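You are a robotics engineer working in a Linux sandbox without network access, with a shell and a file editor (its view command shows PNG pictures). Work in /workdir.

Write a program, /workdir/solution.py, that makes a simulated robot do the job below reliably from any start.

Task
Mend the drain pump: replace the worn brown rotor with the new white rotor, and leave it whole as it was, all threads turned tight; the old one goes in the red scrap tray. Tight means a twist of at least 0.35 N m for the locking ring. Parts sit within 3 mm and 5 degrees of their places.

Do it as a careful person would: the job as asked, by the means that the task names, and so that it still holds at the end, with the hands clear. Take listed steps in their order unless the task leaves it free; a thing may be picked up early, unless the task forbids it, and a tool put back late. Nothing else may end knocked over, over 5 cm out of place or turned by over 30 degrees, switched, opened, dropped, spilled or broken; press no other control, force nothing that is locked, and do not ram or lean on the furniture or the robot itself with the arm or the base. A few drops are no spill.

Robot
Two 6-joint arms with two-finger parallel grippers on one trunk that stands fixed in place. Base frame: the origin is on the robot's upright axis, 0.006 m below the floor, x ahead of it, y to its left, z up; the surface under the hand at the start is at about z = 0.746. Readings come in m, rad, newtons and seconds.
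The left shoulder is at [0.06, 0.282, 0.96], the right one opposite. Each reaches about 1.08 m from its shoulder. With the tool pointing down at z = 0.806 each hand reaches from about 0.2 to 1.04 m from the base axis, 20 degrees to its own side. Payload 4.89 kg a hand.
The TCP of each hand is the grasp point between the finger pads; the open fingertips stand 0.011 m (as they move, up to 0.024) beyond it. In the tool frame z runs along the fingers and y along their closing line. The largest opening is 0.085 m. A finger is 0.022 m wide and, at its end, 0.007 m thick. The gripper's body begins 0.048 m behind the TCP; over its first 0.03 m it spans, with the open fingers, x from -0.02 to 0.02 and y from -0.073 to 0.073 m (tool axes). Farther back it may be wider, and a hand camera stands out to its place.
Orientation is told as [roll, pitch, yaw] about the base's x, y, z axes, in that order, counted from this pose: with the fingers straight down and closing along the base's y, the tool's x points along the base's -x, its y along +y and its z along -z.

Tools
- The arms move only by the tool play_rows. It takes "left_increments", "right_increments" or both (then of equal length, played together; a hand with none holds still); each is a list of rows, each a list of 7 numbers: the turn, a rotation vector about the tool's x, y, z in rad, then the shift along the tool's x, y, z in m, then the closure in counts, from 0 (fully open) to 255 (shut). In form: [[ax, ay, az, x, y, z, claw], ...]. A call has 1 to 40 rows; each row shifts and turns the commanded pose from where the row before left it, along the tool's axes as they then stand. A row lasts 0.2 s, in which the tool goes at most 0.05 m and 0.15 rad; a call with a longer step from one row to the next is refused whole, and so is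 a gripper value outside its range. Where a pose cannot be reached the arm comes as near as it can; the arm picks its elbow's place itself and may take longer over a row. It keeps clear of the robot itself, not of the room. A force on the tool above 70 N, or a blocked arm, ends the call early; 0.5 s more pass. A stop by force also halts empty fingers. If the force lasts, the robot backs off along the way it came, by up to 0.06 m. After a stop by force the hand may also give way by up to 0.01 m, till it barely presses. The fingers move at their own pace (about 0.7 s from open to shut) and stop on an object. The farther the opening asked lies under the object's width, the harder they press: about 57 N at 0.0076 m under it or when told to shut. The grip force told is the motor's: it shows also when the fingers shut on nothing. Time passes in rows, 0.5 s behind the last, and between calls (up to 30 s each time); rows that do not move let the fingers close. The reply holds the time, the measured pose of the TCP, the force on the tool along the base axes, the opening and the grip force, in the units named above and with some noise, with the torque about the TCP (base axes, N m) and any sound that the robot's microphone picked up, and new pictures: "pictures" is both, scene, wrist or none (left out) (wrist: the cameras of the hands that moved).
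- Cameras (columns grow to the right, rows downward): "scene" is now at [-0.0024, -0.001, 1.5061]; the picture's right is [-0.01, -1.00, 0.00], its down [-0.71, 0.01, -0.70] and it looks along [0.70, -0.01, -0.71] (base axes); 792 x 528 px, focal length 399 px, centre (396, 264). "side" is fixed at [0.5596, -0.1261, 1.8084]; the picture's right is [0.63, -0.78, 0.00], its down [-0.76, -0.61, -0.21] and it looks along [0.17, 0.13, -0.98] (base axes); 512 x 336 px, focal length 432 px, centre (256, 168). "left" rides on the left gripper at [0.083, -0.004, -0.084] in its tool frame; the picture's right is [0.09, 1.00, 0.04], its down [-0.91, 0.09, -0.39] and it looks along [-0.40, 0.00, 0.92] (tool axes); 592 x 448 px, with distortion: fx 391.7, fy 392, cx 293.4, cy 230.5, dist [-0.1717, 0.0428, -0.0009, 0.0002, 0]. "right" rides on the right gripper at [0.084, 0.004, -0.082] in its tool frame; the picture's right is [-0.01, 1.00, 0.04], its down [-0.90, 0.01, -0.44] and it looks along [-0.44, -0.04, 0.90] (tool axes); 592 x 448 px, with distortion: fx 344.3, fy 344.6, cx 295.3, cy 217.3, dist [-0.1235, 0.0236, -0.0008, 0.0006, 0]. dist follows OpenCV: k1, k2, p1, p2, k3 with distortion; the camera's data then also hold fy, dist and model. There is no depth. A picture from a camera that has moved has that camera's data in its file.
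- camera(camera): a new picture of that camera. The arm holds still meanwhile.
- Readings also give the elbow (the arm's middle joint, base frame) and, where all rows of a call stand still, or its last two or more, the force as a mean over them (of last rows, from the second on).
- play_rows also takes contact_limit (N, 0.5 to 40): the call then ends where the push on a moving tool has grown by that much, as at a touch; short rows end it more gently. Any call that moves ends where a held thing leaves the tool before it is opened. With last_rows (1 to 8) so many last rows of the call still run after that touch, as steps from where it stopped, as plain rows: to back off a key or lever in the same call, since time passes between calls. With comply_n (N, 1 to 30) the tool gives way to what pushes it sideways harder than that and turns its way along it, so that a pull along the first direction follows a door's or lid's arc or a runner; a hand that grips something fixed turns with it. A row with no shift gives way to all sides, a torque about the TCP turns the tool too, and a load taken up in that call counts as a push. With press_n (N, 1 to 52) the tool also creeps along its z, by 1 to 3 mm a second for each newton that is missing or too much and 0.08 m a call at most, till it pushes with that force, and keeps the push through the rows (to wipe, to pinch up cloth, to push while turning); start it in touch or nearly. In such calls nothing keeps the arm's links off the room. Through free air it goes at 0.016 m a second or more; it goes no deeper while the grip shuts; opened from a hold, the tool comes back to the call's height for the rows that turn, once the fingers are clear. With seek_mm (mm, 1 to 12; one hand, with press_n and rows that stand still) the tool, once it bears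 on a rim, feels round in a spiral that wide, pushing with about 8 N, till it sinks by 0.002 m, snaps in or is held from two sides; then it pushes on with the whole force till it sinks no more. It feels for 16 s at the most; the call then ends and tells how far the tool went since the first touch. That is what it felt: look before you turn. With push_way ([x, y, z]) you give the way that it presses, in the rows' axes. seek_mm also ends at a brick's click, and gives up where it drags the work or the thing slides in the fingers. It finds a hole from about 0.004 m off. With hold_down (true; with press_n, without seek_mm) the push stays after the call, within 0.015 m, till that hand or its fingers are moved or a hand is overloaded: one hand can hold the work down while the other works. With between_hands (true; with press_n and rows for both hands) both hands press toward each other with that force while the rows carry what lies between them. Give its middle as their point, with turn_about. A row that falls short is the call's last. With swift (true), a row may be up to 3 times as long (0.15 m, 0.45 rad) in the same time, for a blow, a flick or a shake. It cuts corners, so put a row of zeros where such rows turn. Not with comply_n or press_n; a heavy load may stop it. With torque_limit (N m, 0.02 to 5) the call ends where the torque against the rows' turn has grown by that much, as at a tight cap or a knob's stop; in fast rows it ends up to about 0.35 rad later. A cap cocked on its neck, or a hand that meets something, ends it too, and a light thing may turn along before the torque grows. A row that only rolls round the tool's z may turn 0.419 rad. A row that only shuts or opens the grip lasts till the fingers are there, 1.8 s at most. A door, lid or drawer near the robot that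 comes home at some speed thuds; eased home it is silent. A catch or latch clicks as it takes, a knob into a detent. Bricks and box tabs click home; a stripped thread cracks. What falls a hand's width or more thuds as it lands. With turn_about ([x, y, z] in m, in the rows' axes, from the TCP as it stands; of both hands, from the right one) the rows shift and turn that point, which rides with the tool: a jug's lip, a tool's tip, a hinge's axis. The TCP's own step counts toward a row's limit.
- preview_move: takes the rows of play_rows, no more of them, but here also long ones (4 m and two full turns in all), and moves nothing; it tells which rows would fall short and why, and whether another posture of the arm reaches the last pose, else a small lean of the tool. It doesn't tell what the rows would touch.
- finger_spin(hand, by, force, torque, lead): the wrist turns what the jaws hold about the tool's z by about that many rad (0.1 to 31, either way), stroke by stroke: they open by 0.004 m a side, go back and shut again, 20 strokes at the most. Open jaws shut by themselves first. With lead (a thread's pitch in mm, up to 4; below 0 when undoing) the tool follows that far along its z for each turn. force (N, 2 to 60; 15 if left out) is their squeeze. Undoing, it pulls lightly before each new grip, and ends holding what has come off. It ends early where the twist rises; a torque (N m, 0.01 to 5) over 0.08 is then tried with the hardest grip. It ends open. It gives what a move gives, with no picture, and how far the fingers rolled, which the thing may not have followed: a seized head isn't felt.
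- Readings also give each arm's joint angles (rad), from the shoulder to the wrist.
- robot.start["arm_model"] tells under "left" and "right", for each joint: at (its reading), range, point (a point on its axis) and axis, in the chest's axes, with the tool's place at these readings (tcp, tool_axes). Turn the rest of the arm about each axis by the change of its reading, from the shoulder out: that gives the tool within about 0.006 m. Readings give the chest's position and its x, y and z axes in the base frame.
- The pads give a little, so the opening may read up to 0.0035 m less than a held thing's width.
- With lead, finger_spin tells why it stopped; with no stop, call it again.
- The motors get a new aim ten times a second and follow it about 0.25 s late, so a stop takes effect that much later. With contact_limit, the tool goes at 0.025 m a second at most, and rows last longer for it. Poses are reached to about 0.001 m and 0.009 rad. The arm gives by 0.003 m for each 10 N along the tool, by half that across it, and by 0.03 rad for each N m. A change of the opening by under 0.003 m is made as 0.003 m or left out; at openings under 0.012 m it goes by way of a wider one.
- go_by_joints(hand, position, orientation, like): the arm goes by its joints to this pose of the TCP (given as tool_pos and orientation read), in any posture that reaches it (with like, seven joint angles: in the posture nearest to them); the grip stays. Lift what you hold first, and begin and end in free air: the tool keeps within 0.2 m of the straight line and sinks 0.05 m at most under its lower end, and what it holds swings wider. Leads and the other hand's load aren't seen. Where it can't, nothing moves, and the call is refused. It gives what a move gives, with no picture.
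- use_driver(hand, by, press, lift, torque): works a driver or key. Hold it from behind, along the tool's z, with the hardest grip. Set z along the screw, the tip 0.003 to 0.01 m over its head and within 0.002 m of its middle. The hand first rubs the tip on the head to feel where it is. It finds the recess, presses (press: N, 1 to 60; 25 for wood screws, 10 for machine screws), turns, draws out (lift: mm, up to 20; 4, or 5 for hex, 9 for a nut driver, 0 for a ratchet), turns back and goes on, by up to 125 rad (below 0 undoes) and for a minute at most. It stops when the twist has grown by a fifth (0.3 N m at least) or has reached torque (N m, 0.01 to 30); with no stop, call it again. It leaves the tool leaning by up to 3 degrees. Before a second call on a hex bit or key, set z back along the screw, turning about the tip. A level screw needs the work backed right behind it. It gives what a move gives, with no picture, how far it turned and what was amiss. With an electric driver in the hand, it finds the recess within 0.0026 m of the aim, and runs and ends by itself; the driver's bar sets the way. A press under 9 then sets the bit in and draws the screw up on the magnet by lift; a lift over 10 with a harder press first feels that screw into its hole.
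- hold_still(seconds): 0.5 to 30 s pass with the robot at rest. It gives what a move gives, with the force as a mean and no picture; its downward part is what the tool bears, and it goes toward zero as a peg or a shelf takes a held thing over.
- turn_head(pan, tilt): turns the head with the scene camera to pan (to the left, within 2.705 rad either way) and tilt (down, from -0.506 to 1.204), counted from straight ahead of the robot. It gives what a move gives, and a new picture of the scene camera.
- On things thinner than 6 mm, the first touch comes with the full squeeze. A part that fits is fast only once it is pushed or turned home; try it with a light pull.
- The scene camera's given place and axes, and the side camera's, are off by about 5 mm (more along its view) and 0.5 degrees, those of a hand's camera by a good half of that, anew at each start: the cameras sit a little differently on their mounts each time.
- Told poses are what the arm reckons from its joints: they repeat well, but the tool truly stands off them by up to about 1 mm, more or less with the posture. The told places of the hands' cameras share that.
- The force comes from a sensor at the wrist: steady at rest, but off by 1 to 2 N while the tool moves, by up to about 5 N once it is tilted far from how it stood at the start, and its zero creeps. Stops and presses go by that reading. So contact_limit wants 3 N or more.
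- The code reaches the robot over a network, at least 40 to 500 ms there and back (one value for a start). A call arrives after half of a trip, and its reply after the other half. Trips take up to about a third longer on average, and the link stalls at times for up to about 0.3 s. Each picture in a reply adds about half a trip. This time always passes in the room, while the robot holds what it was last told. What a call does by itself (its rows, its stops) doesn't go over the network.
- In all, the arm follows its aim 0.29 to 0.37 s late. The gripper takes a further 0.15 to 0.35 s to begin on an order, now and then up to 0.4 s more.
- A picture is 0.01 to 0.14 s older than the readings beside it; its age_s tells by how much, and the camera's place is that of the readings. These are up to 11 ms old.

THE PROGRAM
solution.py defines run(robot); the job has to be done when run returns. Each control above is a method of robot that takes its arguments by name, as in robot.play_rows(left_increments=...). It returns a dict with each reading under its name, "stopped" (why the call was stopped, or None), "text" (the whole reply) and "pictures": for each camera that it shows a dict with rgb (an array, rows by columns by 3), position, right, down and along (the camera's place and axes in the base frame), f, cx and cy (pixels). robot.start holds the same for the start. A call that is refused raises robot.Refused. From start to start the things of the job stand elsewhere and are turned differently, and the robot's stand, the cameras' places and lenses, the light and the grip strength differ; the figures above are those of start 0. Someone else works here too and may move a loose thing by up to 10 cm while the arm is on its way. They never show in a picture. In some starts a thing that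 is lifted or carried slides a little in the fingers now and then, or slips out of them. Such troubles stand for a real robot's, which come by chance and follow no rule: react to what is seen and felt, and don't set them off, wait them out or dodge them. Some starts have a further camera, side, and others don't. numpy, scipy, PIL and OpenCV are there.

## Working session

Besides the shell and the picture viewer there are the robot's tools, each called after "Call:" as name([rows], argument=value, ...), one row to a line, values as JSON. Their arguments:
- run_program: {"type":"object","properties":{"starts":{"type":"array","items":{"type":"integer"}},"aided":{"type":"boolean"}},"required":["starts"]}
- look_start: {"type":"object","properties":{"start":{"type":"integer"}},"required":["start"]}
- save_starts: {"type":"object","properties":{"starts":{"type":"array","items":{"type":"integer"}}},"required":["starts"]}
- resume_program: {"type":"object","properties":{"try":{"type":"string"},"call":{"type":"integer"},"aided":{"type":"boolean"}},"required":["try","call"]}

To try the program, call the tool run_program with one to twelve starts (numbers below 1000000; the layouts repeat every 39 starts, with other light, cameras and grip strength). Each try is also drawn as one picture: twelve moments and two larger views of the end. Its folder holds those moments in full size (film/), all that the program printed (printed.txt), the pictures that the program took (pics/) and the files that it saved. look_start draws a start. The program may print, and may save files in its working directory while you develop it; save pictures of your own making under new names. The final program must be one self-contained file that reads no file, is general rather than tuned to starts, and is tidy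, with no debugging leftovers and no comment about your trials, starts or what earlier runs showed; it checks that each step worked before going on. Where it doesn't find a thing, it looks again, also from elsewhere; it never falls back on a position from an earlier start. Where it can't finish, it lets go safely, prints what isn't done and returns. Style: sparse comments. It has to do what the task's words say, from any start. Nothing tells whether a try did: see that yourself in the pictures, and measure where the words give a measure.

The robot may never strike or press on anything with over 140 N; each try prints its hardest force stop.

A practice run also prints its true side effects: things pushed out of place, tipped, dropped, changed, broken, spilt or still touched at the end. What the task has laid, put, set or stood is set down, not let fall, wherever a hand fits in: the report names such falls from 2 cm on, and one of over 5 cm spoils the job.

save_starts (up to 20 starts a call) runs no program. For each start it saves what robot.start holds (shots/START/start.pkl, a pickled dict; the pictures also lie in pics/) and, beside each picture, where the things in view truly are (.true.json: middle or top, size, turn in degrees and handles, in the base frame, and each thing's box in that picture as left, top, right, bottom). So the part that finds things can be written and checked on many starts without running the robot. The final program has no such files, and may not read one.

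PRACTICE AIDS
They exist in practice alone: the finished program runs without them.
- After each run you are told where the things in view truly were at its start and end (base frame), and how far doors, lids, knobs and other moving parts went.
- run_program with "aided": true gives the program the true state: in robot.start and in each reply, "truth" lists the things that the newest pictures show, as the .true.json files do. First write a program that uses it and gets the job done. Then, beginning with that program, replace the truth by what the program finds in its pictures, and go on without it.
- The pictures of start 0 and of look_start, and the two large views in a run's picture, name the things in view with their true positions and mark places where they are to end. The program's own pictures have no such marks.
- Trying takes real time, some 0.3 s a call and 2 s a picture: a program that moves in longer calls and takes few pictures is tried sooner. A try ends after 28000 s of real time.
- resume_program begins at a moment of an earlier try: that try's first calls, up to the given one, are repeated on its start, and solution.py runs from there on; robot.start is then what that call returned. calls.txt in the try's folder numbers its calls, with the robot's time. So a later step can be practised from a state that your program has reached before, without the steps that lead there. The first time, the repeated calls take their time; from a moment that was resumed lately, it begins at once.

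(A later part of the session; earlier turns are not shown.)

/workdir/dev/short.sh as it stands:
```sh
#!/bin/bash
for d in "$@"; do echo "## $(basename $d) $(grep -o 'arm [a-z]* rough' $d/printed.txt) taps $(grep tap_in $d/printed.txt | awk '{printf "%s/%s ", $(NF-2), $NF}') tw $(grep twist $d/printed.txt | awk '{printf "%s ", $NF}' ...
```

```bash
cd /workdir && sed -n 1,380p src/d_job.py
```

```text
@dataclass(frozen=True, eq=False)
class Grasp:
    pose: tuple
    width: float
    opening: float
    slant: float

    def backed(self, distance):
        return self.pose[0] - distance * self.pose[1][:, 2], self.pose[1]


def raised(pose, rise):
    return pose[0] + rise * UP, pose[1]


class Worker:
    """Looks for parts, takes them and sets them down, keeping clear of what is on the bench."""

    def __init__(self, arm, bench):
        self.arm, self.bench = arm, bench
        self.palette = Palette()
        self.held, self.views = None, []

    def room(self, pose, width, held=None, without=None):
        middles, radii = self.arm.balls(pose, width)
        if held:
            rims = held.moved(*pose).outline(pose[0] + 1, 0.012)[0]
            middles, radii = np.vstack([middles, rims]), np.r_[radii, np.zeros(len(rims))]
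        return (self.bench.distance(middles, without) - radii).min()

    def waypoint(self, pose, height):
        position = np.r_[pose[0][:2], height]
        outward = (position - self.arm.shoulder) * [1, 1, 0]
        step = unit(outward) * (0.01 if np.linalg.norm(outward) < 0.45 else -0.01)
        for _ in range(25):
            if self.arm.spare_reach(position, pose[1][:, 2]) > 0.008:
                break
            position = position + step
        return position, self.arm.axes_for(position, pose[1][:, 2], self.arm.roll(*pose))

    def travel(self, goal):
        arm = self.arm
        pace = 0.025 if self.held else 0.04
        wanted = min(0.02, *(self.room(pose, arm.width, self.held) - 0.002 for pose in (arm.pose, goal)))
        top = max(arm.position[2], goal[0][2])
        least_spare = min(arm.spare_reach(arm.position, arm.axes[:, 2]) - 0.002, 0)
        best = -np.inf, None
        for rise in (None, 0.0, 0.03, 0.06, 0.1, 0.14, 0.2):
            vias = [] if rise is None else [self.waypoint(pose, top + rise) for pose in (arm.pose, goal)]
            stops = [arm.pose, *vias, goal]
            poses = [pose for leg in zip(stops, stops[1:]) for pose in arm.path(*leg, pace)]
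            room = min(self.room(pose, arm.width, self.held)
                       if arm.spare_reach(pose[0], pose[1][:, 2]) > least_spare else -1 for pose in poses)
            best = max(best, (room, poses), key=itemgetter(0))
            if room >= wanted:
                break
        if best[0] < min(wanted, 0.005) - 0.004:
            raise Hitch("there is no clear way for the hand")
        arm.follow(best[1])

    def viewpoints(self, target, distance, roll, lean):
        """Poses that aim the camera at target: first those with a free view that are most as asked for."""
        arm = self.arm
        outward = unit((target - arm.shoulder) * [1, 1, 0])
        choices = sorted((farther / 0.06 + more / 0.25 + abs(other) / 0.4, farther, more, other)
                         for farther in (0, 0.03, 0.06, 0.1, 0.15) for more in np.arange(0, 0.9, 0.1)
                         for other in (0, -0.4, 0.4, -0.8, 0.8, -1.3, 1.3, -1.9, 1.9))
        blocked = []
        for _, farther, more, other in choices:
            pointing = np.sin(lean + more) * outward - np.cos(lean + more) * UP
            axes = arm.axes_for(target, pointing, roll + other)
            pose = target - axes @ (arm.eye + (distance + farther) * arm.gaze), axes
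            if arm.reaches(*pose) and self.room(pose, arm.width, self.held) > 0.015:
                sight = target - np.arange(0.05, distance, 0.01)[:, None] * (axes @ arm.gaze)
                gap = self.bench.distance(sight).min()
                if gap > (0.004 if target[2] > self.bench.height(-25) else 0.013):
                    yield pose
                else:
                    blocked.append((round(gap, 2), pose))
        yield from (pose for _, pose in sorted(blocked, key=itemgetter(0), reverse=True))

    def look(self, target, distance=0.19, roll=0.0, lean=0.0, unlike=None):
        """A picture of target; with unlike, from another direction than that view's."""
        for pose in self.viewpoints(target, distance, roll, lean):
            if unlike is None or angle_between(pose[1] @ self.arm.gaze, unit(target - unlike.eye)) > 0.35:
                self.travel(pose)
                return self.arm.picture()
        raise Hitch("the camera cannot get a view of the place")

    def overviews(self, near):
        """Views from high up that cover the bench, beginning near this place."""
        places = [self.bench.point(x, y, BOARD_TOP)
                  for x, y in ((0, -170), (170, 20), (-170, 20), (280, -200), (-280, -200),
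                               (420, 50), (-420, 50), (0, -380))]
        places.sort(key=lambda place: np.linalg.norm(place - near))
        for roll in (0.0, 1.6, -1.6):
            for place in places if roll == 0 else places[:3]:
                if next(self.viewpoints(place, 0.36, roll, 0), None):
                    yield place, self.look(place, 0.36, roll)

    def close_views(self, place):
        first = self.look(place, roll=0.9)
        self.views = [first, self.look(place, roll=-0.3, unlike=first)]
        return self.views

    def guesses(self, name, place, expected):
        bench, views, model = self.bench, self.views, self.bench.seat(name)
        colours, others = [self.palette.marks(name, view) for view in views], bench.solids(name)
        if expected:
            yield [expected]
            yield [sweep(expected, views, others, 14, 6)[1], align(expected, views, colours)[1]]
        yield [model, sweep(model, views, others, 3, 8)[1]]
        heights = np.arange(bench.height(TABLE_TOP) + 0.008, bench.height(50), 0.008)
        spots = patches(views, [like for like, _ in colours], place, 0.13, heights, 2 * model.radius)
        for spot in spots[:3]:
            yield from guesses_by_colour(model, spot, views, colours)
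        for spot in [spot for spot in spots if bench.distance(spot[None], name)[0] > 0][:4]:
            yield guesses_by_outline(model, bench.ground(spot), views, others)

    def match(self, name, place, expected):
        if not next(self.viewpoints(place, 0.19, 0, 0), None):
            return 0, None
        views, others = self.close_views(place), self.bench.solids(name)

        def judge(guess):
            score, part = refine(guess, views, self.palette, others)
            return score * self.bench.admits(part), part

        return best_match(self.guesses(name, place, expected), judge)

    def examine(self, name, place, expected=None):
        """Look closely at a place from two sides. Gives the part, if it is there or nearby."""
        score, part = self.match(name, place, expected)
        if score > FAIR_MATCH and np.linalg.norm(part.middle - place) > 0.05:
            self.bench.parts[name] = part
            closer = self.match(name, part.middle, part)
            if closer[0] > FAIR_MATCH or score < CLEAR_MATCH:
                score, part = closer
        self.bench.parts.pop(name, None)
        if score > FAIR_MATCH:
            self.bench.parts[name] = part
        return self.bench.parts.get(name)

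    def likely_places(self, name, view, middle):
        bench = self.bench
        colours = [self.palette.marks(name, view)]
        model, rated = bench.seat(name), []
        for place in patches([view], [colours[0][0]], middle, 0.35, [bench.height(BOARD_TOP + 25)], 2 * model.radius):
            if (place - bench.origin) @ bench.axes[:, 1] < 0.2:
                overlap, part = max((align(model.posed(place, axis), [view], colours)
                                     for axis in leaning_axes(resting_tilts(name), 0.6)), key=itemgetter(0))
                rated.append((overlap, part.middle))
        return [place for overlap, place in sorted(rated, key=lambda entry: -entry[0])[:3] if overlap > 0.35]

    def search(self, name, near):
        tried = []
        for middle, view in self.overviews(near):
            for place in self.likely_places(name, view, middle):
                if sum(np.linalg.norm(place - other) < 0.03 for other in tried) < 2:
                    tried.append(place)
                    part = self.examine(name, place)
                    if part:
                        return part
        raise Lost(f"the {name} is nowhere to be seen")

    def locate(self, name):
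        self.arm.open()
        last = self.bench.parts.get(name)
        part = last and self.examine(name, last.middle, last)
        return part or self.search(name, last.middle if last else self.arm.position)

    def locate_tray(self):
        bench = self.bench
        foot = bench.height(BOARD_TOP)
        near = bench.tray.middle if bench.tray else self.arm.position
        if self.held:
            view = self.arm.picture()
            view.mask(self.held.moved(*self.arm.pose).outline(view.eye, 0.005)[0])
            tray = tray_in(view, near, foot, 0.25)
        else:
            tray = bench.tray and tray_in(self.look(near, 0.32), near, foot)
        views = self.overviews(near)
        while not tray:
            middle, view = next(views, (None, None))
            if view is None:
                raise Lost("the scrap tray is nowhere to be seen")
            tray = tray_in(view, middle, foot)
        bench.tray = tray

    def free_spot(self):
        """A place on the bare table, near the pump and well away from everything."""
        bench, cell = self.bench, 0.005
        for middle, view in self.overviews(bench.point(0, -170, TABLE_TOP)):
            grid = level_square(np.r_[middle[:2], bench.height(TABLE_TOP)], cell, 60)
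            bare = sample(cv2.medianBlur(self.palette.likeness("table", view), 5), view.project(grid)) > 0.3
            room = cv2.distanceTransform(np.pad(bare, 1).astype(np.uint8), cv2.DIST_L2, 5)[1:-1, 1:-1] * cell
            for part in bench.parts.values():
                room = np.minimum(room, np.linalg.norm((grid - part.middle)[..., :2], axis=-1) - 0.05)
            cost = np.linalg.norm(grid - bench.origin, axis=-1) - 3 * np.minimum(room, 0.09)
            for spot in grid[room > 0.06][np.argsort(cost[room > 0.06])]:
                if all(self.arm.spare_reach(spot + rise * UP, -UP) > 0.05 for rise in (0.02, 0.15)):
                    return spot
        raise Hitch("there is no free place on the table")

    def grasps(self, part, greatest_slant):
        """Grasps that the arm reaches with room for the hand, the plainest first."""
        arm, choices = self.arm, []
        first, second = across(part.axis)
        for way, (width, limit) in zip((-1, 1), GRIPS[part.name]):
            width *= part.scale
            for around in np.radians(np.arange(0, 360, 15)):
                closing = np.cos(around) * first + np.sin(around) * second
                for lean in np.radians(np.arange(-80, 81, 8)) if abs(closing[2]) < 0.3 else ():
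                    pointing = way * (np.cos(lean) * part.axis + np.sin(lean) * np.cross(closing, part.axis))
                    slant, tilt = angle_between(pointing, -part.axis), angle_between(pointing, -UP)
                    if slant > greatest_slant or tilt > 1.0:
                        continue
                    corner = 0.009 * np.cos(lean) + 0.011 * abs(np.sin(lean))
                    position = part.at(limit) - way * corner * part.axis + (0.009 - finger_length(width)) * pointing
                    pose = position, np.array([np.cross(closing, pointing), closing, pointing]).T
                    cost = slant ** 2 + tilt ** 2 + 2 * abs(closing[2]) + 0.01 * abs(arm.roll(*pose))
                    choices += [(cost + extra, Grasp(pose, width, min(width + gap, FULL_OPENING), slant), margin)
                                for extra, gap, margin in ((0, 0.024, 0.001), (0.5, 0.012, 0.0), (3, 0.008, -0.002))]
        for _, grasp, margin in sorted(choices, key=lambda choice: choice[0]):
            poses = grasp.pose, grasp.backed(0.02), grasp.backed(0.045), raised(grasp.pose, 0.03)
            if all(arm.reaches(*pose) and self.room(pose, grasp.opening, without=part.name) > margin for pose in poses):
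                yield grasp

    def placing(self, held, axes, width, goal, rise, slack=0.0):
        """The pose, nearest to these axes, that puts the held part at goal, or at most slack above it."""
        now = axes @ held.axis
        hinge = np.cross(now, goal.axis)
        hinge = unit(hinge) if np.linalg.norm(hinge) > 1e-6 else axes[:, 1]
        righted = turn(hinge * angle_between(now, goal.axis)) @ axes
        for around in sorted(np.radians(np.arange(-180, 180, 15)), key=abs):
            turned = turn(goal.axis * around) @ righted
            pose = goal.foot - turned @ held.foot, turned
            if (angle_between(turned[:, 2], -UP) < 1.05 and abs(turned[2, 1]) < 0.3
                    and self.arm.reaches(*pose) and self.arm.reaches(*raised(pose, rise), spare=0.004)
                    and self.room(raised(pose, slack), width + 0.008, without=held.name) > -0.002):
                return pose
        return None

    def take(self, part, grasp):
        """Close the fingers on the part, if it is still where it was seen."""
        arm = self.arm
        self.travel(grasp.backed(0.045))
        self.confirm(part)
        arm.open(grasp.opening)
        arm.trim(grasp.backed(0.045))
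        if arm.slide(0.045 * grasp.pose[1][:, 2], 0.005, contact_limit=5):
            raise Hitch(f"the fingers met something on the way to the {part.name}")
        arm.trim(grasp.pose)
        self.confirm(part)
        arm.shut(grasp.width)
        self.hold(part)

    def hold(self, part):
        self.bench.parts.pop(part.name, None)
        self.held = part.seen_from(*self.arm.pose)

    def confirm(self, part):
        views, others = [self.arm.picture()], self.bench.solids(part.name)
        seen, = fit([part], views, 0.003 * np.eye(3), (), others)
        if np.linalg.norm(seen.foot - part.foot) > 0.004 or edge_score(seen, views, others) < 0.9 * FAIR_MATCH:
            raise Hitch(f"the {part.name} is no longer where it was")

    def check_hold(self):
        """See how the part sits in the fingers now."""
        arm, views = self.arm, [self.arm.picture()]
        x, y, z = arm.axes.T
        expected = self.held.moved(*arm.pose)
        if expected.name == "cover":
            views[0].squash(np.clip(0.01 + arm.width / 2 / expected.tubes[-1, 1], 0.9, 1))
        pads = arm.position + z * (finger_length(arm.width) - 0.007)
        shifts, turns = [0.003 * x, 0.0007 * y, 0.003 * z], [0.01 * x, 0.1 * y]
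        slides = [0.003 * n * z for n in range(-3, 4)] + [0.003 * n * x for n in (-2, -1, 1, 2)]

        def judge(guess):
            fitted, = fit(fit([guess], views, shifts, reaches=(6, 4)), views, shifts, turns)
            doubt = 0.5 * angle_between(fitted.axis, expected.axis)
            return max(match_score(fitted, views, self.palette, (), 0.65) - doubt, 0.01), fitted

        score, seen = best_match(([expected.shifted(-pads).moved(pads + slide, turn(swing * y))
                                   for swing in swings for slide in slides]
                                  for swings in ((0,), (-0.5, -0.33, -0.16, 0.16, 0.33, 0.5))), judge)
        if score < 0.7 * FAIR_MATCH:
            raise Hitch(f"the {seen.name} does not sit in the fingers as it should")
        self.held = seen.seen_from(*arm.pose)

    def lift(self):
        """Raise the held part straight up till it is clear of what it stood in."""
        arm, bench = self.arm, self.bench
        part = self.held.moved(*arm.pose)
        rise = 0.03
        if np.linalg.norm((part.middle - bench.origin)[:2]) < 0.04:
            rise = max(solid.foot[2] + solid.length for solid in bench.solids()) + 0.012 - part.lowest
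        if arm.slide(max(rise, 0.01) * UP, 0.005, contact_limit=12):
            arm.rest()
            raise Hitch(f"the {part.name} did not come up freely")

    def bring(self, goal, rise, slack=0.0):
        """Hold the part over goal. Gives the pose that would put it there."""
        arm = self.arm
        for approach in (self.travel, lambda pose: arm.move(pose, 0.01)):
            self.check_hold()
            pose = self.placing(self.held, arm.axes, arm.width, goal, rise, slack)
            if pose is None:
                raise Hitch(f"the {goal.name} cannot be put in place as it is held")
            approach(raised(pose, rise))
        return pose

    def let_go(self):
        arm = self.arm
        part = self.held.moved(*arm.pose)
        gap = next((gap for gap in (0.02, 0.013) if self.room(arm.pose, arm.width + gap) > -0.001), 0.008)
        arm.open(arm.width + gap)
        self.held = None
        self.bench.parts[part.name] = part
        self.back_off()

    def back_off(self):
        self.arm.slide(-0.045 * self.arm.axes[:, 2], 0.01)

    def set_down(self, goal, rise=0.025):
        arm = self.arm
        pose = self.bring(goal, rise, 0.01)
        touched = arm.feel((pose[0][2] + 0.006 - arm.position[2]) * UP, 0.004) or arm.feel(-0.026 * UP)
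        if not touched or arm.position[2] > pose[0][2] + 0.015:
            arm.slide(0.03 * UP, 0.01)
            raise Hitch(f"the {goal.name} found no footing")
        self.let_go()

    def resting_poses(self, name, spot):
        """How the part may be laid on this spot: upright first, then with its top toward the arm."""
        inward = unit((self.arm.shoulder - spot) * [1, 1, 0])
        for tilt in sorted([*resting_tilts(name), *RIGHTS_ITSELF.get(name, ())]):
            for axis in sorted(leaning_axes([tilt], 0.7), key=lambda axis: -axis @ inward):
                yield self.bench.seat(name).resting(spot, axis)

    def put_aside(self, part):
        """Set the part on the free table, as near to upright as one grasp allows."""
        spot = self.free_spot()
        grasps = list(islice(self.grasps(part, np.pi), 40))
        for goal in self.resting_poses(part.name, spot):
            for grasp in grasps:
                if self.placing(part.seen_from(*grasp.pose), grasp.pose[1], grasp.width, goal, 0.03):
                    self.take(part, grasp)
                    self.lift()
                    self.set_down(goal)
                    return
        raise Hitch(f"the hand cannot get at the {part.name}")

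    def fetch(self, part, goal, rise, greatest_slant):
        """Pick the part up so that it can go to goal. If that takes a fresh grip, put it aside."""
        for grasp in islice(self.grasps(part, greatest_slant), 20):
            if self.placing(part.seen_from(*grasp.pose), grasp.pose[1], grasp.width, goal, rise):
                self.take(part, grasp)
                self.lift()
                return True
        self.put_aside(part)
        return False

    def unload(self):
        """Take the held part to the free table and, if it can be done, set it down properly."""
        arm = self.arm
        self.lift()
        spot = self.free_spot()
        self.travel(self.waypoint((spot, arm.axes_for(spot, -UP, 0)), spot[2] + 0.12))
        for goal in self.resting_poses(self.held.name, spot):
            if self.placing(self.held, arm.axes, arm.width, goal, 0.03, 0.008):
                self.set_down(goal)
                return

    def recover(self):
        """After a hitch: end with an empty hand, clear of the work."""
        arm = self.arm
        if self.held and arm.held_width:
```

```bash
cd /workdir && sed -n 380,720p src/d_job.py
```

```text
        if self.held and arm.held_width:
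            with suppress(Hitch):
                self.unload()
        if self.held and arm.held_width:
            with suppress(Hitch):
                arm.feel((self.bench.height(TABLE_TOP) - arm.position[2]) * UP, 0.003)
            self.let_go()
        if self.held:
            fallen = self.held.moved(*arm.pose)
            self.bench.parts[fallen.name] = fallen.shifted((self.bench.height(BOARD_TOP) - fallen.lowest) * UP)
            self.held = None
        arm.open(arm.width + 0.015 if arm.claw == SHUT else arm.width)
        if self.room(arm.pose, FULL_OPENING) < 0.02:
            self.back_off()


class Repair(Worker):
    """The steps of the job. Each gives True once it has seen that it is done."""

    def __init__(self, arm, bench):
        super().__init__(arm, bench)
        self.twist, self.checked = 0.0, None

    def survey(self):
        """Measure the pump, and with it the kit's size, the camera's mounting and the colours."""
        ring, views = self.bench.seat("ring"), []
        self.bench.parts = {name: self.bench.seat(name) for name in ("ring", "cover")}
        for distance, roll, lean in ((0.34, 0, 0), (0.24, -1.0, 0), (0.2, -2.2, 0), (0.18, -0.6, 0.4),
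                                     (0.18, 0.9, 0), (0.18, 2.2, 0), (0.17, 0, 0)):
            views.append(self.look(ring.middle, distance, roll, lean))
            likes = [blueness(view) for view in views]
            places = patches(views[-1:], likes[-1:], ring.middle, 0.1, [ring.middle[2]], 0.06)
            if not places:
                raise Hitch("the locking ring is not in view")
            if len(views) == 1:
                ring = ring.shifted(places[0] - ring.middle)
            _, ring = align(ring, views, [(like, like) for like in likes])
            self.bench.origin = ring.at(-SEATS["ring"])
            self.bench.parts = {name: self.bench.seat(name) for name in ("ring", "cover")}
        cover, ring = fit([self.bench.seat("cover"), ring], views, 0.01 * np.eye(3), calibrate=True,
                          reaches=(12, 10, 8, 6, 4, 3, 2, 2, 1.5))
        if edge_score(ring, views, [cover]) < FAIR_MATCH:
            raise Hitch("the pump's outline is not clear")
        self.arm.mount = views[0].mount
        bench = self.bench = Bench(np.r_[ring.foot[:2], cover.foot[2]], cover.scale, views)
        bench.parts = {"ring": ring, "cover": cover, "old rotor": bench.seat("old rotor")}
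        bench.tray = tray_in(views[0], bench.origin, bench.height(BOARD_TOP))
        self.palette.learn("cover", views, [shown_surface(cover, view, [ring])[0] for view in views])
        for name, y, level in (("wood", -58, BOARD_TOP), ("table", -110, TABLE_TOP)):
            strip = np.array([bench.point(x, y, level) for x in range(-150, 150, 3)])
            self.palette.learn(name, views, [strip] * len(views))
        self.palette.tints["new rotor"] = self.palette.tints["cover"] + [0.03, -0.05, 0.45]
        return True

    def find_new_rotor(self):
        self.search("new rotor", self.bench.point(*np.mean(FIXTURES["holder"], 1)))
        return True

    def grip_ring(self, ring, roll):
        arm = self.arm
        width, limit = GRIPS["ring"][0]
        width *= ring.scale
        position = ring.at(limit) + finger_length(width) * UP
        self.take(ring, Grasp((position, arm.axes_for(position, -UP, roll)), width, FULL_OPENING, 0))

    def regrip_ring(self, ring, roll):
        arm = self.arm
        width = arm.width
        position = ring.at(GRIPS["ring"][0][1]) + finger_length(width) * UP
        self.held, self.bench.parts["ring"] = None, ring
        arm.open(width + 0.014)
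        arm.spin(roll - arm.roll(*arm.pose), 0.4)
        arm.trim((position, arm.axes_for(position, -UP, arm.roll(*arm.pose))))
        arm.shut(width)
        self.hold(ring)

    def felt_twist(self):
        readings = []
        for _ in range(4):
            self.arm.rest(1)
            readings.append(self.arm.torque[2])
        return np.mean(readings)

    def loosen(self):
        self.arm.press(HOLD_DOWN)
        for _ in range(3):
            self.arm.spin(-0.4, 0.04, press_n=HOLD_DOWN)
            loose = self.felt_twist() > -0.2
            if loose:
                break
        self.arm.press(1)
        if not loose:
            self.let_go()
            raise Hitch("the ring does not come loose")

    def unscrew(self, ring):
        """Turn the ring off its thread, and end holding it."""
        arm, end = self.arm, self.arm.roll_limit
        arm.rest()
        unladen = arm.force[2]
        self.grip_ring(ring, end)
        self.loosen()
        for _ in range(8):
            arm.spin(-end - arm.roll(*arm.pose), 0.3, PITCH)
            ring = ring.shifted(UP * PITCH * (end - arm.roll(*arm.pose)) / (2 * np.pi))
            if ring.foot[2] > self.bench.height(SEATS["ring"] + THREAD_LENGTH) - 0.0003:
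                caught = arm.feel(0.004 * UP)
                arm.rest()
                if not caught and arm.force[2] > unladen - 1.5:
                    return
            self.regrip_ring(ring, end)
        raise Hitch("the ring does not come off its thread")

    def remove_ring(self):
        ring = self.locate("ring")
        if not self.bench.on_pump(ring):
            return True
        if self.bench.proud(ring) > (THREAD_LENGTH + 2.5) * ring.scale:
            self.put_aside(ring)
            return False
        goal = replace(ring, foot=self.free_spot(), axis=UP)
        self.twist, self.checked = 0.0, None
        self.bench.centre_on(ring)
        self.unscrew(ring)
        self.lift()
        self.set_down(goal)
        return False

    def remove_cover(self):
        cover = self.locate("cover")
        if not self.bench.on_pump(cover):
            return True
        if self.bench.proud(cover) < 0.002:
            self.bench.centre_on(cover)
        self.put_aside(cover)
        return False

    def scrap_old_rotor(self):
        bench = self.bench
        self.locate_tray()
        rotor = self.locate("old rotor")
        if bench.tray.covers(rotor.at(25), -0.012) and rotor.lowest < bench.height(BOARD_TOP) + 0.012:
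            return True
        goal = replace(rotor, foot=bench.tray.middle - 0.01 * UP, axis=UP)
        if self.fetch(rotor, goal, 0.045, 0.8):
            self.bring(goal, 0.045, 0.01)
            self.locate_tray()
            self.set_down(replace(goal, foot=bench.tray.middle - 0.01 * UP), 0.045)
        return False

    def find_housing(self, views):
        bench = self.bench
        housing, others = bench.seat("housing"), bench.solids("housing")

        def judge(guess):
            fitted, = fit([guess], views, 0.003 * np.eye(3)[:2], (), others)
            return edge_score(fitted, views, others), fitted

        score, housing = best_match(([sweep(housing, views, others, span)[1]] for span in (12, 110)), judge)
        if score < FAIR_MATCH:
            raise Hitch("the pump's rim is not clear")
        bench.centre_on(housing)

    def check_base(self, name):
        """See where the pump is now, and that what belongs under this part is in order."""
        beneath = {"cover": "new rotor", "ring": "cover"}.get(name)
        if beneath:
            return self.checked == beneath or self.mount(beneath)
        self.find_housing(self.close_views(self.bench.origin))
        return True

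    def insert(self, name):
        """Fetch the part and feel it down into its place on the pump."""
        if not self.check_base(name):
            return
        arm, goal = self.arm, self.bench.seat(name)
        clear, snug, inside = np.array(ENTRIES[name]) * goal.scale
        if not self.fetch(self.locate(name), goal, clear, 0.45):
            return
        self.checked = None
        for _ in range(2):
            pose = self.bring(goal, clear)
            arm.trim(raised(pose, clear))
            if not arm.feel((snug + 0.004 - clear) * UP, 0.004):
                arm.feel((pose[0][2] - arm.position[2]) * UP, 0.0015)
            if arm.tap_in(pose[0][2] + inside):
                self.let_go()
                return
            self.lift()
        raise Hitch(f"the {name} does not go into its seat")

    def mount(self, name):
        bench = self.bench
        if name not in bench.parts or not bench.on_pump(bench.parts[name]):
            self.insert(name)
            return False
        part = self.locate(name)
        if abs(bench.proud(part)) < 0.002:
            if name == "cover":
                bench.centre_on(part)
            else:
                self.find_housing(self.views)
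            self.checked = name
            return True
        if bench.on_pump(part):
            self.put_aside(part)
        return False

    def run_down(self):
        """Run the held ring down its thread. Tells whether it came to bear."""
        arm, end, seat = self.arm, self.arm.roll_limit, self.bench.seat("ring")
        for _ in range(7):
            bears = arm.spin(end - arm.roll(*arm.pose), 0.1, PITCH, torque_limit=0.25, press_n=5)
            arm.press(1)
            if bears:
                return True
            proud = self.held.moved(*arm.pose).foot[2] - seat.foot[2]
            self.regrip_ring(seat.shifted(max(proud, 0) * UP), -end)
        return False

    def tighten(self):
        arm = self.arm
        if arm.roll(*arm.pose) > arm.roll_limit - 0.6:
            self.regrip_ring(self.held.moved(*arm.pose), 0)
        arm.press(HOLD_DOWN)
        for _ in range(16):
            arm.spin(0.03, 0.04)
            if arm.torque[2] > TWIST_NEEDED:
                self.twist = max(self.twist, self.felt_twist())
            if self.twist > TWIST_AIM:
                break
        arm.press(1)

    def fasten_ring(self):
        bench = self.bench
        if "ring" not in bench.parts or not bench.on_pump(bench.parts["ring"]):
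            self.insert("ring")
            return False
        ring = self.locate("ring")
        tight = self.twist > 1.4 * TWIST_NEEDED
        if tight and bench.proud(ring) < 0.002:
            return True
        if tight or bench.proud(ring) > (THREAD_LENGTH + 2.5) * ring.scale:
            self.remove_ring()
            return False
        bench.centre_on(ring)
        self.grip_ring(ring, -self.arm.roll_limit)
        if self.run_down():
            self.tighten()
        self.let_go()
        return False

    def withdraw(self):
        self.arm.open()
        self.travel(self.waypoint((self.bench.point(0, -170, 0), POINTING_DOWN), self.bench.height(0) + 0.2))
        return True

    def steps(self):
        return [("find the pump", self.survey),
                ("find the new rotor", self.find_new_rotor),
                ("take off the locking ring", self.remove_ring),
                ("take off the cover", self.remove_cover),
                ("put the worn rotor in the scrap tray", self.scrap_old_rotor),
                ("put in the new rotor", lambda: self.mount("new rotor")),
                ("put back the cover", lambda: self.mount("cover")),
                ("screw the locking ring tight", self.fasten_ring),
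                ("check the scrap tray", self.scrap_old_rotor),
                ("take the hand clear", self.withdraw)]

    def attempt(self, title, step):
        patience = 14
        while patience > 0:
            patience -= 1
            try:
                if step():
                    return True
            except (Hitch, self.arm.robot.Refused) as hitch:
                print(f"While trying to {title}: {hitch}.")
                patience -= 6 * isinstance(hitch, Lost)
                with suppress(Hitch, self.arm.robot.Refused):
                    self.recover()
        return False


def sight_pump(view):
    """A first idea of the bench from the head camera: a blue ring amid wood."""
    blue, wood = blueness(view), woodness(view)
    ring_height = ROUGH_TABLE_HEIGHT + (SEATS["ring"] + 9 - TABLE_TOP) * 0.001
    middle = view.on_level(view.centre, ring_height)
    for place in patches([view], [blue], middle, 0.9, [ring_height], 0.06):
        below = view.on_level(view.project(place), ROUGH_TABLE_HEIGHT)
        if sample(wood, view.project(level_square(below, 0.01, 10))).mean() > 0.25:
            _, ring = align(Part("ring", place - 0.009 * UP, UP, 0.001), [view], [(blue, blue)])
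            return Bench(ring.at(-SEATS["ring"]), ring.scale, [view])
    return None


def find_bench(robot, arms):
    bench = sight_pump(View(robot.start["pictures"]["scene"]))
    if bench:
        return bench
    for arm in arms:
        arm.stow()
    for pan in (0.0, -0.5, 0.5, -1.0, 1.0):
        bench = sight_pump(View(robot.turn_head(pan=pan, tilt=0.8)["pictures"]["scene"]))
        if bench:
            return bench
    return None


def run(robot):
    right, left = arms = Arm(robot, "right"), Arm(robot, "left")
    bench = find_bench(robot, arms)
    if bench is None:
        print("Not done: the pump was not found, so nothing was changed.")
        return
    over_pump = bench.point(0, 0, 95)
    spare = [arm.spare_reach(over_pump, -UP) for arm in arms]
    arm, idle = (right, left) if spare[0] > min(0.03, spare[1]) else (left, right)
    idle.stow()
    repair = Repair(arm, bench)
    steps = repair.steps()
    for index, (title, step) in enumerate(steps):
        if not repair.attempt(title, step):
            with suppress(Hitch, robot.Refused):
                repair.withdraw()
            print("Not done: " + "; ".join(title for title, _ in steps[index:]) + ".")
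            return
    print(f"Done: the new rotor is in, the ring is tight ({repair.twist:.2f} N m), the worn rotor is in the tray.")
```

```bash
cd /workdir && cat dev/debug.py dev/inject.py dev/build.sh dev/story.sh dev/digest.sh dev/brief.sh; cat dev/vt.py dev/t8.py dev/t6.py
```

```text
# ---- debug harness (not part of the final program)
import pickle as _pk, time as _tm
np.set_printoptions(suppress=True, linewidth=200, precision=4)
_S = dict(t=0, truth={}, n=0, calls=0, depth=0)
_TN = {'ring': 'locking ring', 'cover': 'pump cover', 'old rotor': 'worn brown rotor', 'new rotor': 'white rotor'}
def _log(*a): print(f"[{_S['t']:6.1f} c{_S['calls']} v{_S['n']}]" + ' ' * _S['depth'], *a)
class _R:
    def __init__(s, r): s._r = r; s.start = r.start; s.Refused = r.Refused
    def __getattr__(s, k):
        f = getattr(s._r, k)
        def g(**kw):
            r = f(**kw); _S['calls'] += 1; _S['t'] = r.get('t', _S['t'])
            if k == 'camera': _S['truth'] = {t['name']: t for t in r.get('truth', []) if 'centre' in t}; _S['pic'] = r['pictures'][kw['camera']]
            extra = [l for l in r['text'].split('\n') if 'out of reach' in l or not l.startswith(('t:', 'left', 'right', 'chest', 'head', 'taken', 'stops so'))]
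            if extra: _log('   !', ' | '.join(l.split('; the commanded')[0].replace('hand out of reach, approached as far as the arm can', '') for l in extra)[:230])
            if 'out of reach' in r['text']:
                sd = _S['w'].arm.side; _log('   ! at', r[sd + '_tool_pos'], r[sd + '_orientation'], r[sd + '_joint angles'], r[sd + '_elbow'])
            return r
        return g
def _cmp(p):
    t = _S['truth'].get(_TN[p.name])
    s = f"{p.name} mid {p.middle} tilt {np.degrees(p.tilt):.1f}"
    if t: s += f"  ERR {((p.middle - t['centre']) * 1000).round(1)} truetilt {t['tilt']} yaw {t['yaw']}"
    return s
def _wrap(cls, name, after=None, before=None):
    f = getattr(cls, name) if cls else globals()[name]
    def g(*a, **k):
        if before: before(*a, **k)
        r = f(*a, **k)
        if after: after(r, *a, **k)
        return r
    if cls: setattr(cls, name, g)
    else: globals()[name] = g
def _pic(v, arm):
    _S['n'] += 1
    w = _S.get('w')
    st = w and dict(origin=w.bench.origin, scale=w.bench.scale, axes=w.bench.axes, tints=dict(w.palette.tints), tray=w.bench.tray and (w.bench.tray.middle, w.bench.tray.axes, w.bench.tray.half),
                    parts={n: (p.foot, p.axis) for n, p in w.bench.parts.items()}, held=w.held and (w.held.name, w.held.foot, w.held.axis))
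    import inspect
    who = [f.function for f in inspect.stack(0)[1:12] if f.function not in ('g', '<lambda>')]
    pic = dict(_S['pic']); pic['rgb'] = cv2.imencode('.png', np.asarray(pic['rgb']))[1]
    _pk.dump(dict(pic=pic, hand=(*arm.pose, arm.width), mount=arm.mount, cast=arm.cast, truth=_S['truth'], state=st, who=who, call=_S['calls']), open(f"v{_S['n']:03d}.pkl", 'wb'))
_wrap(Arm, 'picture', _pic)
_wrap(Worker, '__init__', lambda r, s, *a: (_S.update(w=s), _log('arm', s.arm.side, 'rough', s.bench.origin)))
_wrap(None, 'match_score', lambda r, *a: _S.setdefault('sc', []).append(round(float(r), 2)))
def _sc():
    s = _S.pop('sc', []); return f"best {max(s, default=0)} of {len(s)} first {s[:2]}"
_wrap(Repair, 'survey', lambda r, s: _log('survey', _cmp(s.bench.parts['cover']), '|', _cmp(s.bench.parts['ring']), 'k', round(s.bench.scale * 1000, 4), 'mount', (s.arm.mount * 1000).round(1), 'yaw', np.degrees(turn_vector(s.bench.axes)[2]).round(1), {k: v.round(2) for k, v in s.palette.tints.items()}))
_wrap(Worker, 'examine', lambda r, s, n, *a: _log('examine', _cmp(r) if r else n + ' NONE', _sc()))
_wrap(Worker, 'check_hold', lambda r, s: _log('hold', _cmp(s.held.moved(*s.arm.pose)), 'in hand', (s.held.foot * 1000).round(1), np.degrees(s.held.axis[:2]).round(1), _sc()))
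_wrap(Worker, 'take', lambda r, s, p, g: _log('took', p.name, 'slant', round(np.degrees(g.slant)), 'tilt', round(np.degrees(angle_between(g.pose[1][:, 2], -UP))), 'roll', round(s.arm.roll(*g.pose), 2), 'w', s.arm.width, round(g.width, 4), 'in hand', (s.held.foot * 1000).round(1), 'F', s.arm.force))
_wrap(Worker, 'let_go', None, lambda s: _log('let go', s.held.name, s.held.moved(*s.arm.pose).foot, 'F', s.arm.force))
_wrap(Worker, 'free_spot', lambda r, s: _log('spot', r, 'local', (r - s.bench.origin) @ s.bench.axes))
_wrap(Worker, 'locate_tray', lambda r, s: _log('tray', s.bench.tray.middle, s.bench.tray.half * 2, _S['truth'].get('red scrap tray', {}).get('centre')))
_wrap(Arm, 'feel', lambda r, s, *a: _log('feel', r, (a[0] * 1000).round(1)[2], s.position, 'F', s.force))
_wrap(Arm, 'tap_in', lambda r, s, h: _log('tap_in', r, round((s.position[2] - h) * 1000, 1), 'calls', _S['calls'] - _S['c0']), lambda s, h: _S.update(c0=_S['calls']))
_wrap(Bench, 'centre_on', None, lambda s, p: _log('centre', p.name, ((p.foot - s.origin) * 1000).round(1)))
_wrap(Arm, 'spin', lambda r, s, a, *b, **k: _log('spin', round(a, 2), 'roll', round(s.roll(*s.pose), 3), s.position, 'F', s.force, 'T', s.torque, s.width))
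_wrap(Arm, 'rest', lambda r, s, n=3: n == 1 and s.held_width and _log('  T', s.torque))
_wrap(Repair, 'felt_twist', lambda r, s, *a: _log('twist', round(r, 2)))
_wrap(Repair, 'attempt', None, lambda s, t, *a: _log('==', t, 'cpu', round(_tm.process_time(), 1)))
class _Abort(Exception): pass
def _hitch(*a):
    _S['h'] = _S.get('h', 0) + 1
    if _S['h'] > _MAXH: raise _Abort
_wrap(Worker, 'recover', None, _hitch)
def _budget(*a):
    if _S['n'] > _MAXV: raise _Abort
_wrap(Arm, 'picture', None, _budget)
_MAXH, _MAXV = 4, 130
_run = run
def run(robot):
    try: _run(_R(robot))
    except _Abort: print('ABORT')
    finally: print(' ' * 2600)

# ---- debug: let parts go in mid-carry
_MAXH, _MAXV = 12, 260
_play = Arm.play
def _dropping(s, steps, **k):
    w = _S.get('w')
    rng = _S.setdefault('rng', np.random.default_rng(int(np.asarray(s.robot.start['pictures']['scene']['rgb']).sum()) + _SEED))
    import inspect
    stack = [f.function for f in inspect.stack(0)]
    if w and w.held and s.held_width and 'travel' in stack and len(steps) > 6 and 'recover' not in stack:
        key = w.held.name, 'insert' in stack
        done = _S.setdefault('dropped', set())
        if key not in done:
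            done.add(key)
            if rng.random() < _P.get(key[0], 0):
                n = rng.integers(2, len(steps) - 1)
                _play(s, steps[:n], **k)
                width, s.held_width = s.held_width, None
                _log('INJECT drop', key, w.held.moved(*s.pose).middle)
                s.open(width + 0.02); s.claw = SHUT; s.held_width = width
                return _play(s, [np.zeros(6)])
    return _play(s, steps, **k)
Arm.play = _dropping
_SEED = 1
_P = {'ring': 0.3, 'cover': 0.45, 'old rotor': 0.8, 'new rotor': 0.8}
#!/bin/bash
cd /workdir; cat src/a_vision.py src/b_find.py src/c_arm.py src/d_job.py > dev/sol.py
cat dev/sol.py "$@" > solution.py; python3 -c "import ast;ast.parse(open('/workdir/solution.py').read())"
#!/bin/bash
grep "examine\|took\|let go\|INJ\|While\|Done\|done\|ABORT\|tap_in\|Error\|   !" $1/printed.txt | grep -v "changed by as much" | sed 's/first.*//; s/in hand.*//' | cut -c1-${W:-150}
#!/bin/bash
W=${W:-130} /workdir/dev/short.sh "$@" | grep -v "heard: thud$" | sed 's/ arm / /; s/ rough//; s/minscore.*//' | awk '/INJECT/{print; skip=1; next} skip&&/slipped out/{skip=0; next} {k=$0; sub(/^\[[^]]*\]/,"",k); sub(/best.*/,"",k); if (k==p) {n++; next} if (n) print "   (+" n " alike)"; n=0; p=k; print}'
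#!/bin/bash
for d in "$@"; do echo "##### $d"; grep "While\|Done\|Not done\|ABORT\|NONE\|twist\|arm \|   !\|Error\|tap_in\|centre" $d/printed.txt | grep -v "changed by as much" | cut -c1-${W:-210}; done
import sys, json, pickle, time
sys.path.insert(0,'/workdir/src')
from sol import *
np.set_printoptions(suppress=True, linewidth=200, precision=4)
def load(f):
    p=json.load(open(f+'.json')); p['rgb']=cv2.imread(f+'.png')[:,:,::-1].copy(); return p
def handview(f,start,arm,w=0.085,mount=None):
    d=pickle.load(open(f'/workdir/shots/{start}/start.pkl','rb')); p0=d['pictures'][arm]
    R0=Rotation.from_euler('xyz',d[arm+'_orientation']).as_matrix()@POINTING_DOWN
    cp=R0.T@(p0['position']-d[arm+'_tool_pos']); cR=R0.T@np.array([p0[k] for k in('right','down','along')]).T
    p=load(f); R=np.array([p[k] for k in('right','down','along')]).T@cR.T
    v=View(p,(np.array(p['position'])-R@cp,R,w),mount); v.hand=(np.array(p['position'])-R@cp,R,w); return v
def overlay(view,parts,others=(),half=100,z=3,text=''):
    c=view.project(parts[0].middle).round().astype(int)
    im=cv2.copyMakeBorder((view.rgb*(0.6+0.4*view.clear[...,None])*min(2.5,110/view.rgb.mean())).clip(0,255).astype(np.uint8),400,400,400,400,0)
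    c=np.clip(c,-200,700)
    im=im[c[1]-half+400:c[1]+half+400,c[0]-half+400:c[0]+half+400]
    im=cv2.resize(im,(int(2*half*z),)*2,interpolation=cv2.INTER_CUBIC)[:,:,::-1].copy()
    for p in parts:
        pts,n=view.edges(p,[q for q in parts if q is not p]+list(others))
        for q in (view.project(pts)-c+half+0.5)*z-0.5:
            cv2.circle(im,tuple((q*16).astype(int)),10,(0,255,255),-1,cv2.LINE_AA,4)
    cv2.putText(im,text,(3,14),0,0.45,(255,255,255),1)
    return im
def sheet(ims,cols,out):
    ims=list(ims)
    while len(ims)%cols: ims.append(np.zeros_like(ims[0]))
    cv2.imwrite(out,np.vstack([np.hstack(ims[i:i+cols]) for i in range(0,len(ims),cols)]))
TN = {'ring': 'locking ring', 'cover': 'pump cover', 'old rotor': 'worn brown rotor', 'new rotor': 'white rotor'}
_c={}
def rv(run,n,mount=None):
    import glob
    run=glob.glob(f'/workdir/runs/{run}*')[0]
    d=pickle.load(open(f'{run}/v{n:03d}.pkl','rb')); p=dict(d['pic']); p['rgb']=cv2.imdecode(p['rgb'],1)
    if run not in _c:
        e=pickle.load(open(sorted(glob.glob(f'{run}/v*.pkl'))[0],'rb')); q=dict(e['pic']); q['rgb']=cv2.imdecode(q['rgb'],1); _c[run]=View(q,e['hand']).cast
    v=View(p,d['hand'],d['mount'] if mount is None else mount,d.get('cast',_c[run])); v.d=d; v.hand=d['hand']; v.raw=p['rgb']
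    return v
def believed(v,name):
    s=v.d['state']
    if s['held'] and s['held'][0]==name: return Part(*s['held'],s['scale']).moved(*v.hand[:2])
    return Part(name,*s['parts'][name],s['scale'])
def true_part(v,name,k):
    t=v.d['truth'][TN[name]]
    return Part(name,np.array(t['centre'])-UP*SHAPES[name][-1,3]*k/2,UP,k)
def pal(v):
    p=Palette(); p.tints=v.d['state']['tints']; return p
def lv(f):
    d=pickle.load(open(f,'rb')); p=dict(d['pic']); p['rgb']=cv2.imdecode(p['rgb'],1)
    v=View(p,d['hand'],d['mount'],d['cast']); v.d=d; v.raw=p['rgb']; return v
def rv(run,n): return lv(f'/workdir/runs/{run}/v{n:03d}.pkl')
def who(f): return pickle.load(open(f,'rb'))['who']
class FakeRobot:
    def __init__(s,n): s.start=pickle.load(open(f'/workdir/shots/{n}/start.pkl','rb'))
    class Refused(Exception): pass
from t6 import *
import sys
def exam(views,name,expected=None):
    b=mkbench(views[0]); w=Worker(None,b); w.palette=pal(views[0]); w.views=views
    A=sum(np.eye(3)-np.outer(v.axes[:,2],v.axes[:,2]) for v in views); place=np.linalg.solve(A,sum((np.eye(3)-np.outer(v.axes[:,2],v.axes[:,2]))@v.eye for v in views))
    s,q=best_match(w.guesses(name,place,expected),lambda g:refine(g,views,w.palette,b.solids(name)))
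    return s,q,place,b
if __name__=='__main__':
    run,lo,hi,name=sys.argv[1],int(sys.argv[2]),int(sys.argv[3]),sys.argv[4]
    c=None
    for n,views in pairs(run,lo,hi):
        for v in views:
            if TN[name] in v.d['truth']: c=np.array(v.d['truth'][TN[name]]['centre'])
        t0=time.time(); s,q,place,b=exam(views,name)
        vis=min(sample(v.clear,v.project(c[None]))[0] for v in views)
        print(f"{n}:off{np.linalg.norm((place-c)[:2])*100:.0f}{'v' if vis==1 else '-'} s{s:.2f} e{np.linalg.norm(q.middle-c)*1000 if q else -1:.0f} {time.time()-t0:.0f}s",end=' | ',flush=True)
    print()
from vt import *
import glob,sol
def mkbench(v):
    s=v.d['state']; b=Bench.__new__(Bench); b.origin,b.scale,b.axes=s['origin'],s['scale'],s['axes']; b.tray=None
    b.parts={n:Part(n,*p,s['scale']) for n,p in s['parts'].items()}; return b
def pairs(run,lo,hi):
    n=lo
    while n<hi:
        f=f'/workdir/runs/{run}/v{n:03d}.pkl'
        if who(f)[1]=='close_views': yield n,[rv(run,n),rv(run,n+1)]; n+=2
        else: n+=1
if __name__=='__main__':
  name='old rotor'
  for run,lo,hi in (('026_start30',51,121),('026_start18',35,103)):
    for n,views in pairs(run,lo,hi):
        t=[v.d['truth'].get(TN[name]) for v in views]
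        if not all(t): continue
        c=np.array(t[0]['centre'])
        if min(sample(v.clear,v.project(c[None]))[0] for v in views)<1: continue
        b=mkbench(views[0]); p=pal(views[0]); model=b.seat(name)
        likes=[p.likeness(name,v) for v in views]
        A=sum(np.eye(3)-np.outer(v.axes[:,2],v.axes[:,2]) for v in views); place=np.linalg.solve(A,sum((np.eye(3)-np.outer(v.axes[:,2],v.axes[:,2]))@v.eye for v in views))
        heights=np.arange(b.height(TABLE_TOP)+0.008,b.height(50),0.008)
        ps=patches(views,likes,place,0.13,heights,2*model.radius)
        t0=time.time()
        g=guesses_by_outline(model,b.ground(c+[0.012,-0.01,0]),views,b.solids(name)); t1=time.time()-t0
        r=[refine(x,views,p,b.solids(name)) for x in g]
        print(run[-2:],n,'off',round(np.linalg.norm((place-c)[:2]),2),'patches',[f"{np.abs(q-c)[:2].max()*1000:.0f}{'x' if b.distance(q[None],name)[0]<0 else ''}" for q in ps],f'{t1:.1f}s',[(f"{s:.2f} e{edge_score(q,views,b.solids(name)):.2f} {np.linalg.norm(q.middle-c)*1000:.0f}") for s,q in r])
```

```bash
cd /workdir && dev/digest.sh runs/036_start57 | cut -c1-170 | head -70; ls runs/036_start57 | head -5; ls runs/036_start57/film
```

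```text
## 036_start57 right taps -3.5/2  tw -0.02  
[ 132.2 c60 v16] INJECT drop ('ring', False) [ 0.6421 -0.1693  0.9201]
[ 181.7 c85 v24] INJECT drop ('cover', False) [ 0.5393 -0.0797  0.8624]
[ 221.7 c109 v32] INJECT drop ('old rotor', False) [0.6808 0.037  0.8716]
[ 273.0 c136 v42] INJECT drop ('new rotor', True) [ 0.7644 -0.2638  0.9027]
[ 368.4 c184 v57] INJECT drop ('cover', True) [ 0.753  -0.0814  0.8943]
[ 381.9 c192 v59] examine new rotor NONE best 0.46 of 56 first [0.14, 0.16]
   (+2 alike)
While trying to put back the cover: the cover is no longer where it was.
While trying to put back the cover: the fingers met something on the way to the cover.
   (+1 alike)
While trying to put back the cover: the fingers closed on 0.044 m instead of 0.049 m.
While trying to put back the cover: the fingers met something on the way to the cover.
   (+3 alike)
ABORT
calls.txt
film
film.png
pics
printed.txt
00_0s.png
01_29s.png
02_58s.png
03_95s.png
04_123s.png
05_167s.png
06_210s.png
07_263s.png
08_340s.png
09_479s.png
10_602s.png
11_743s.png
```

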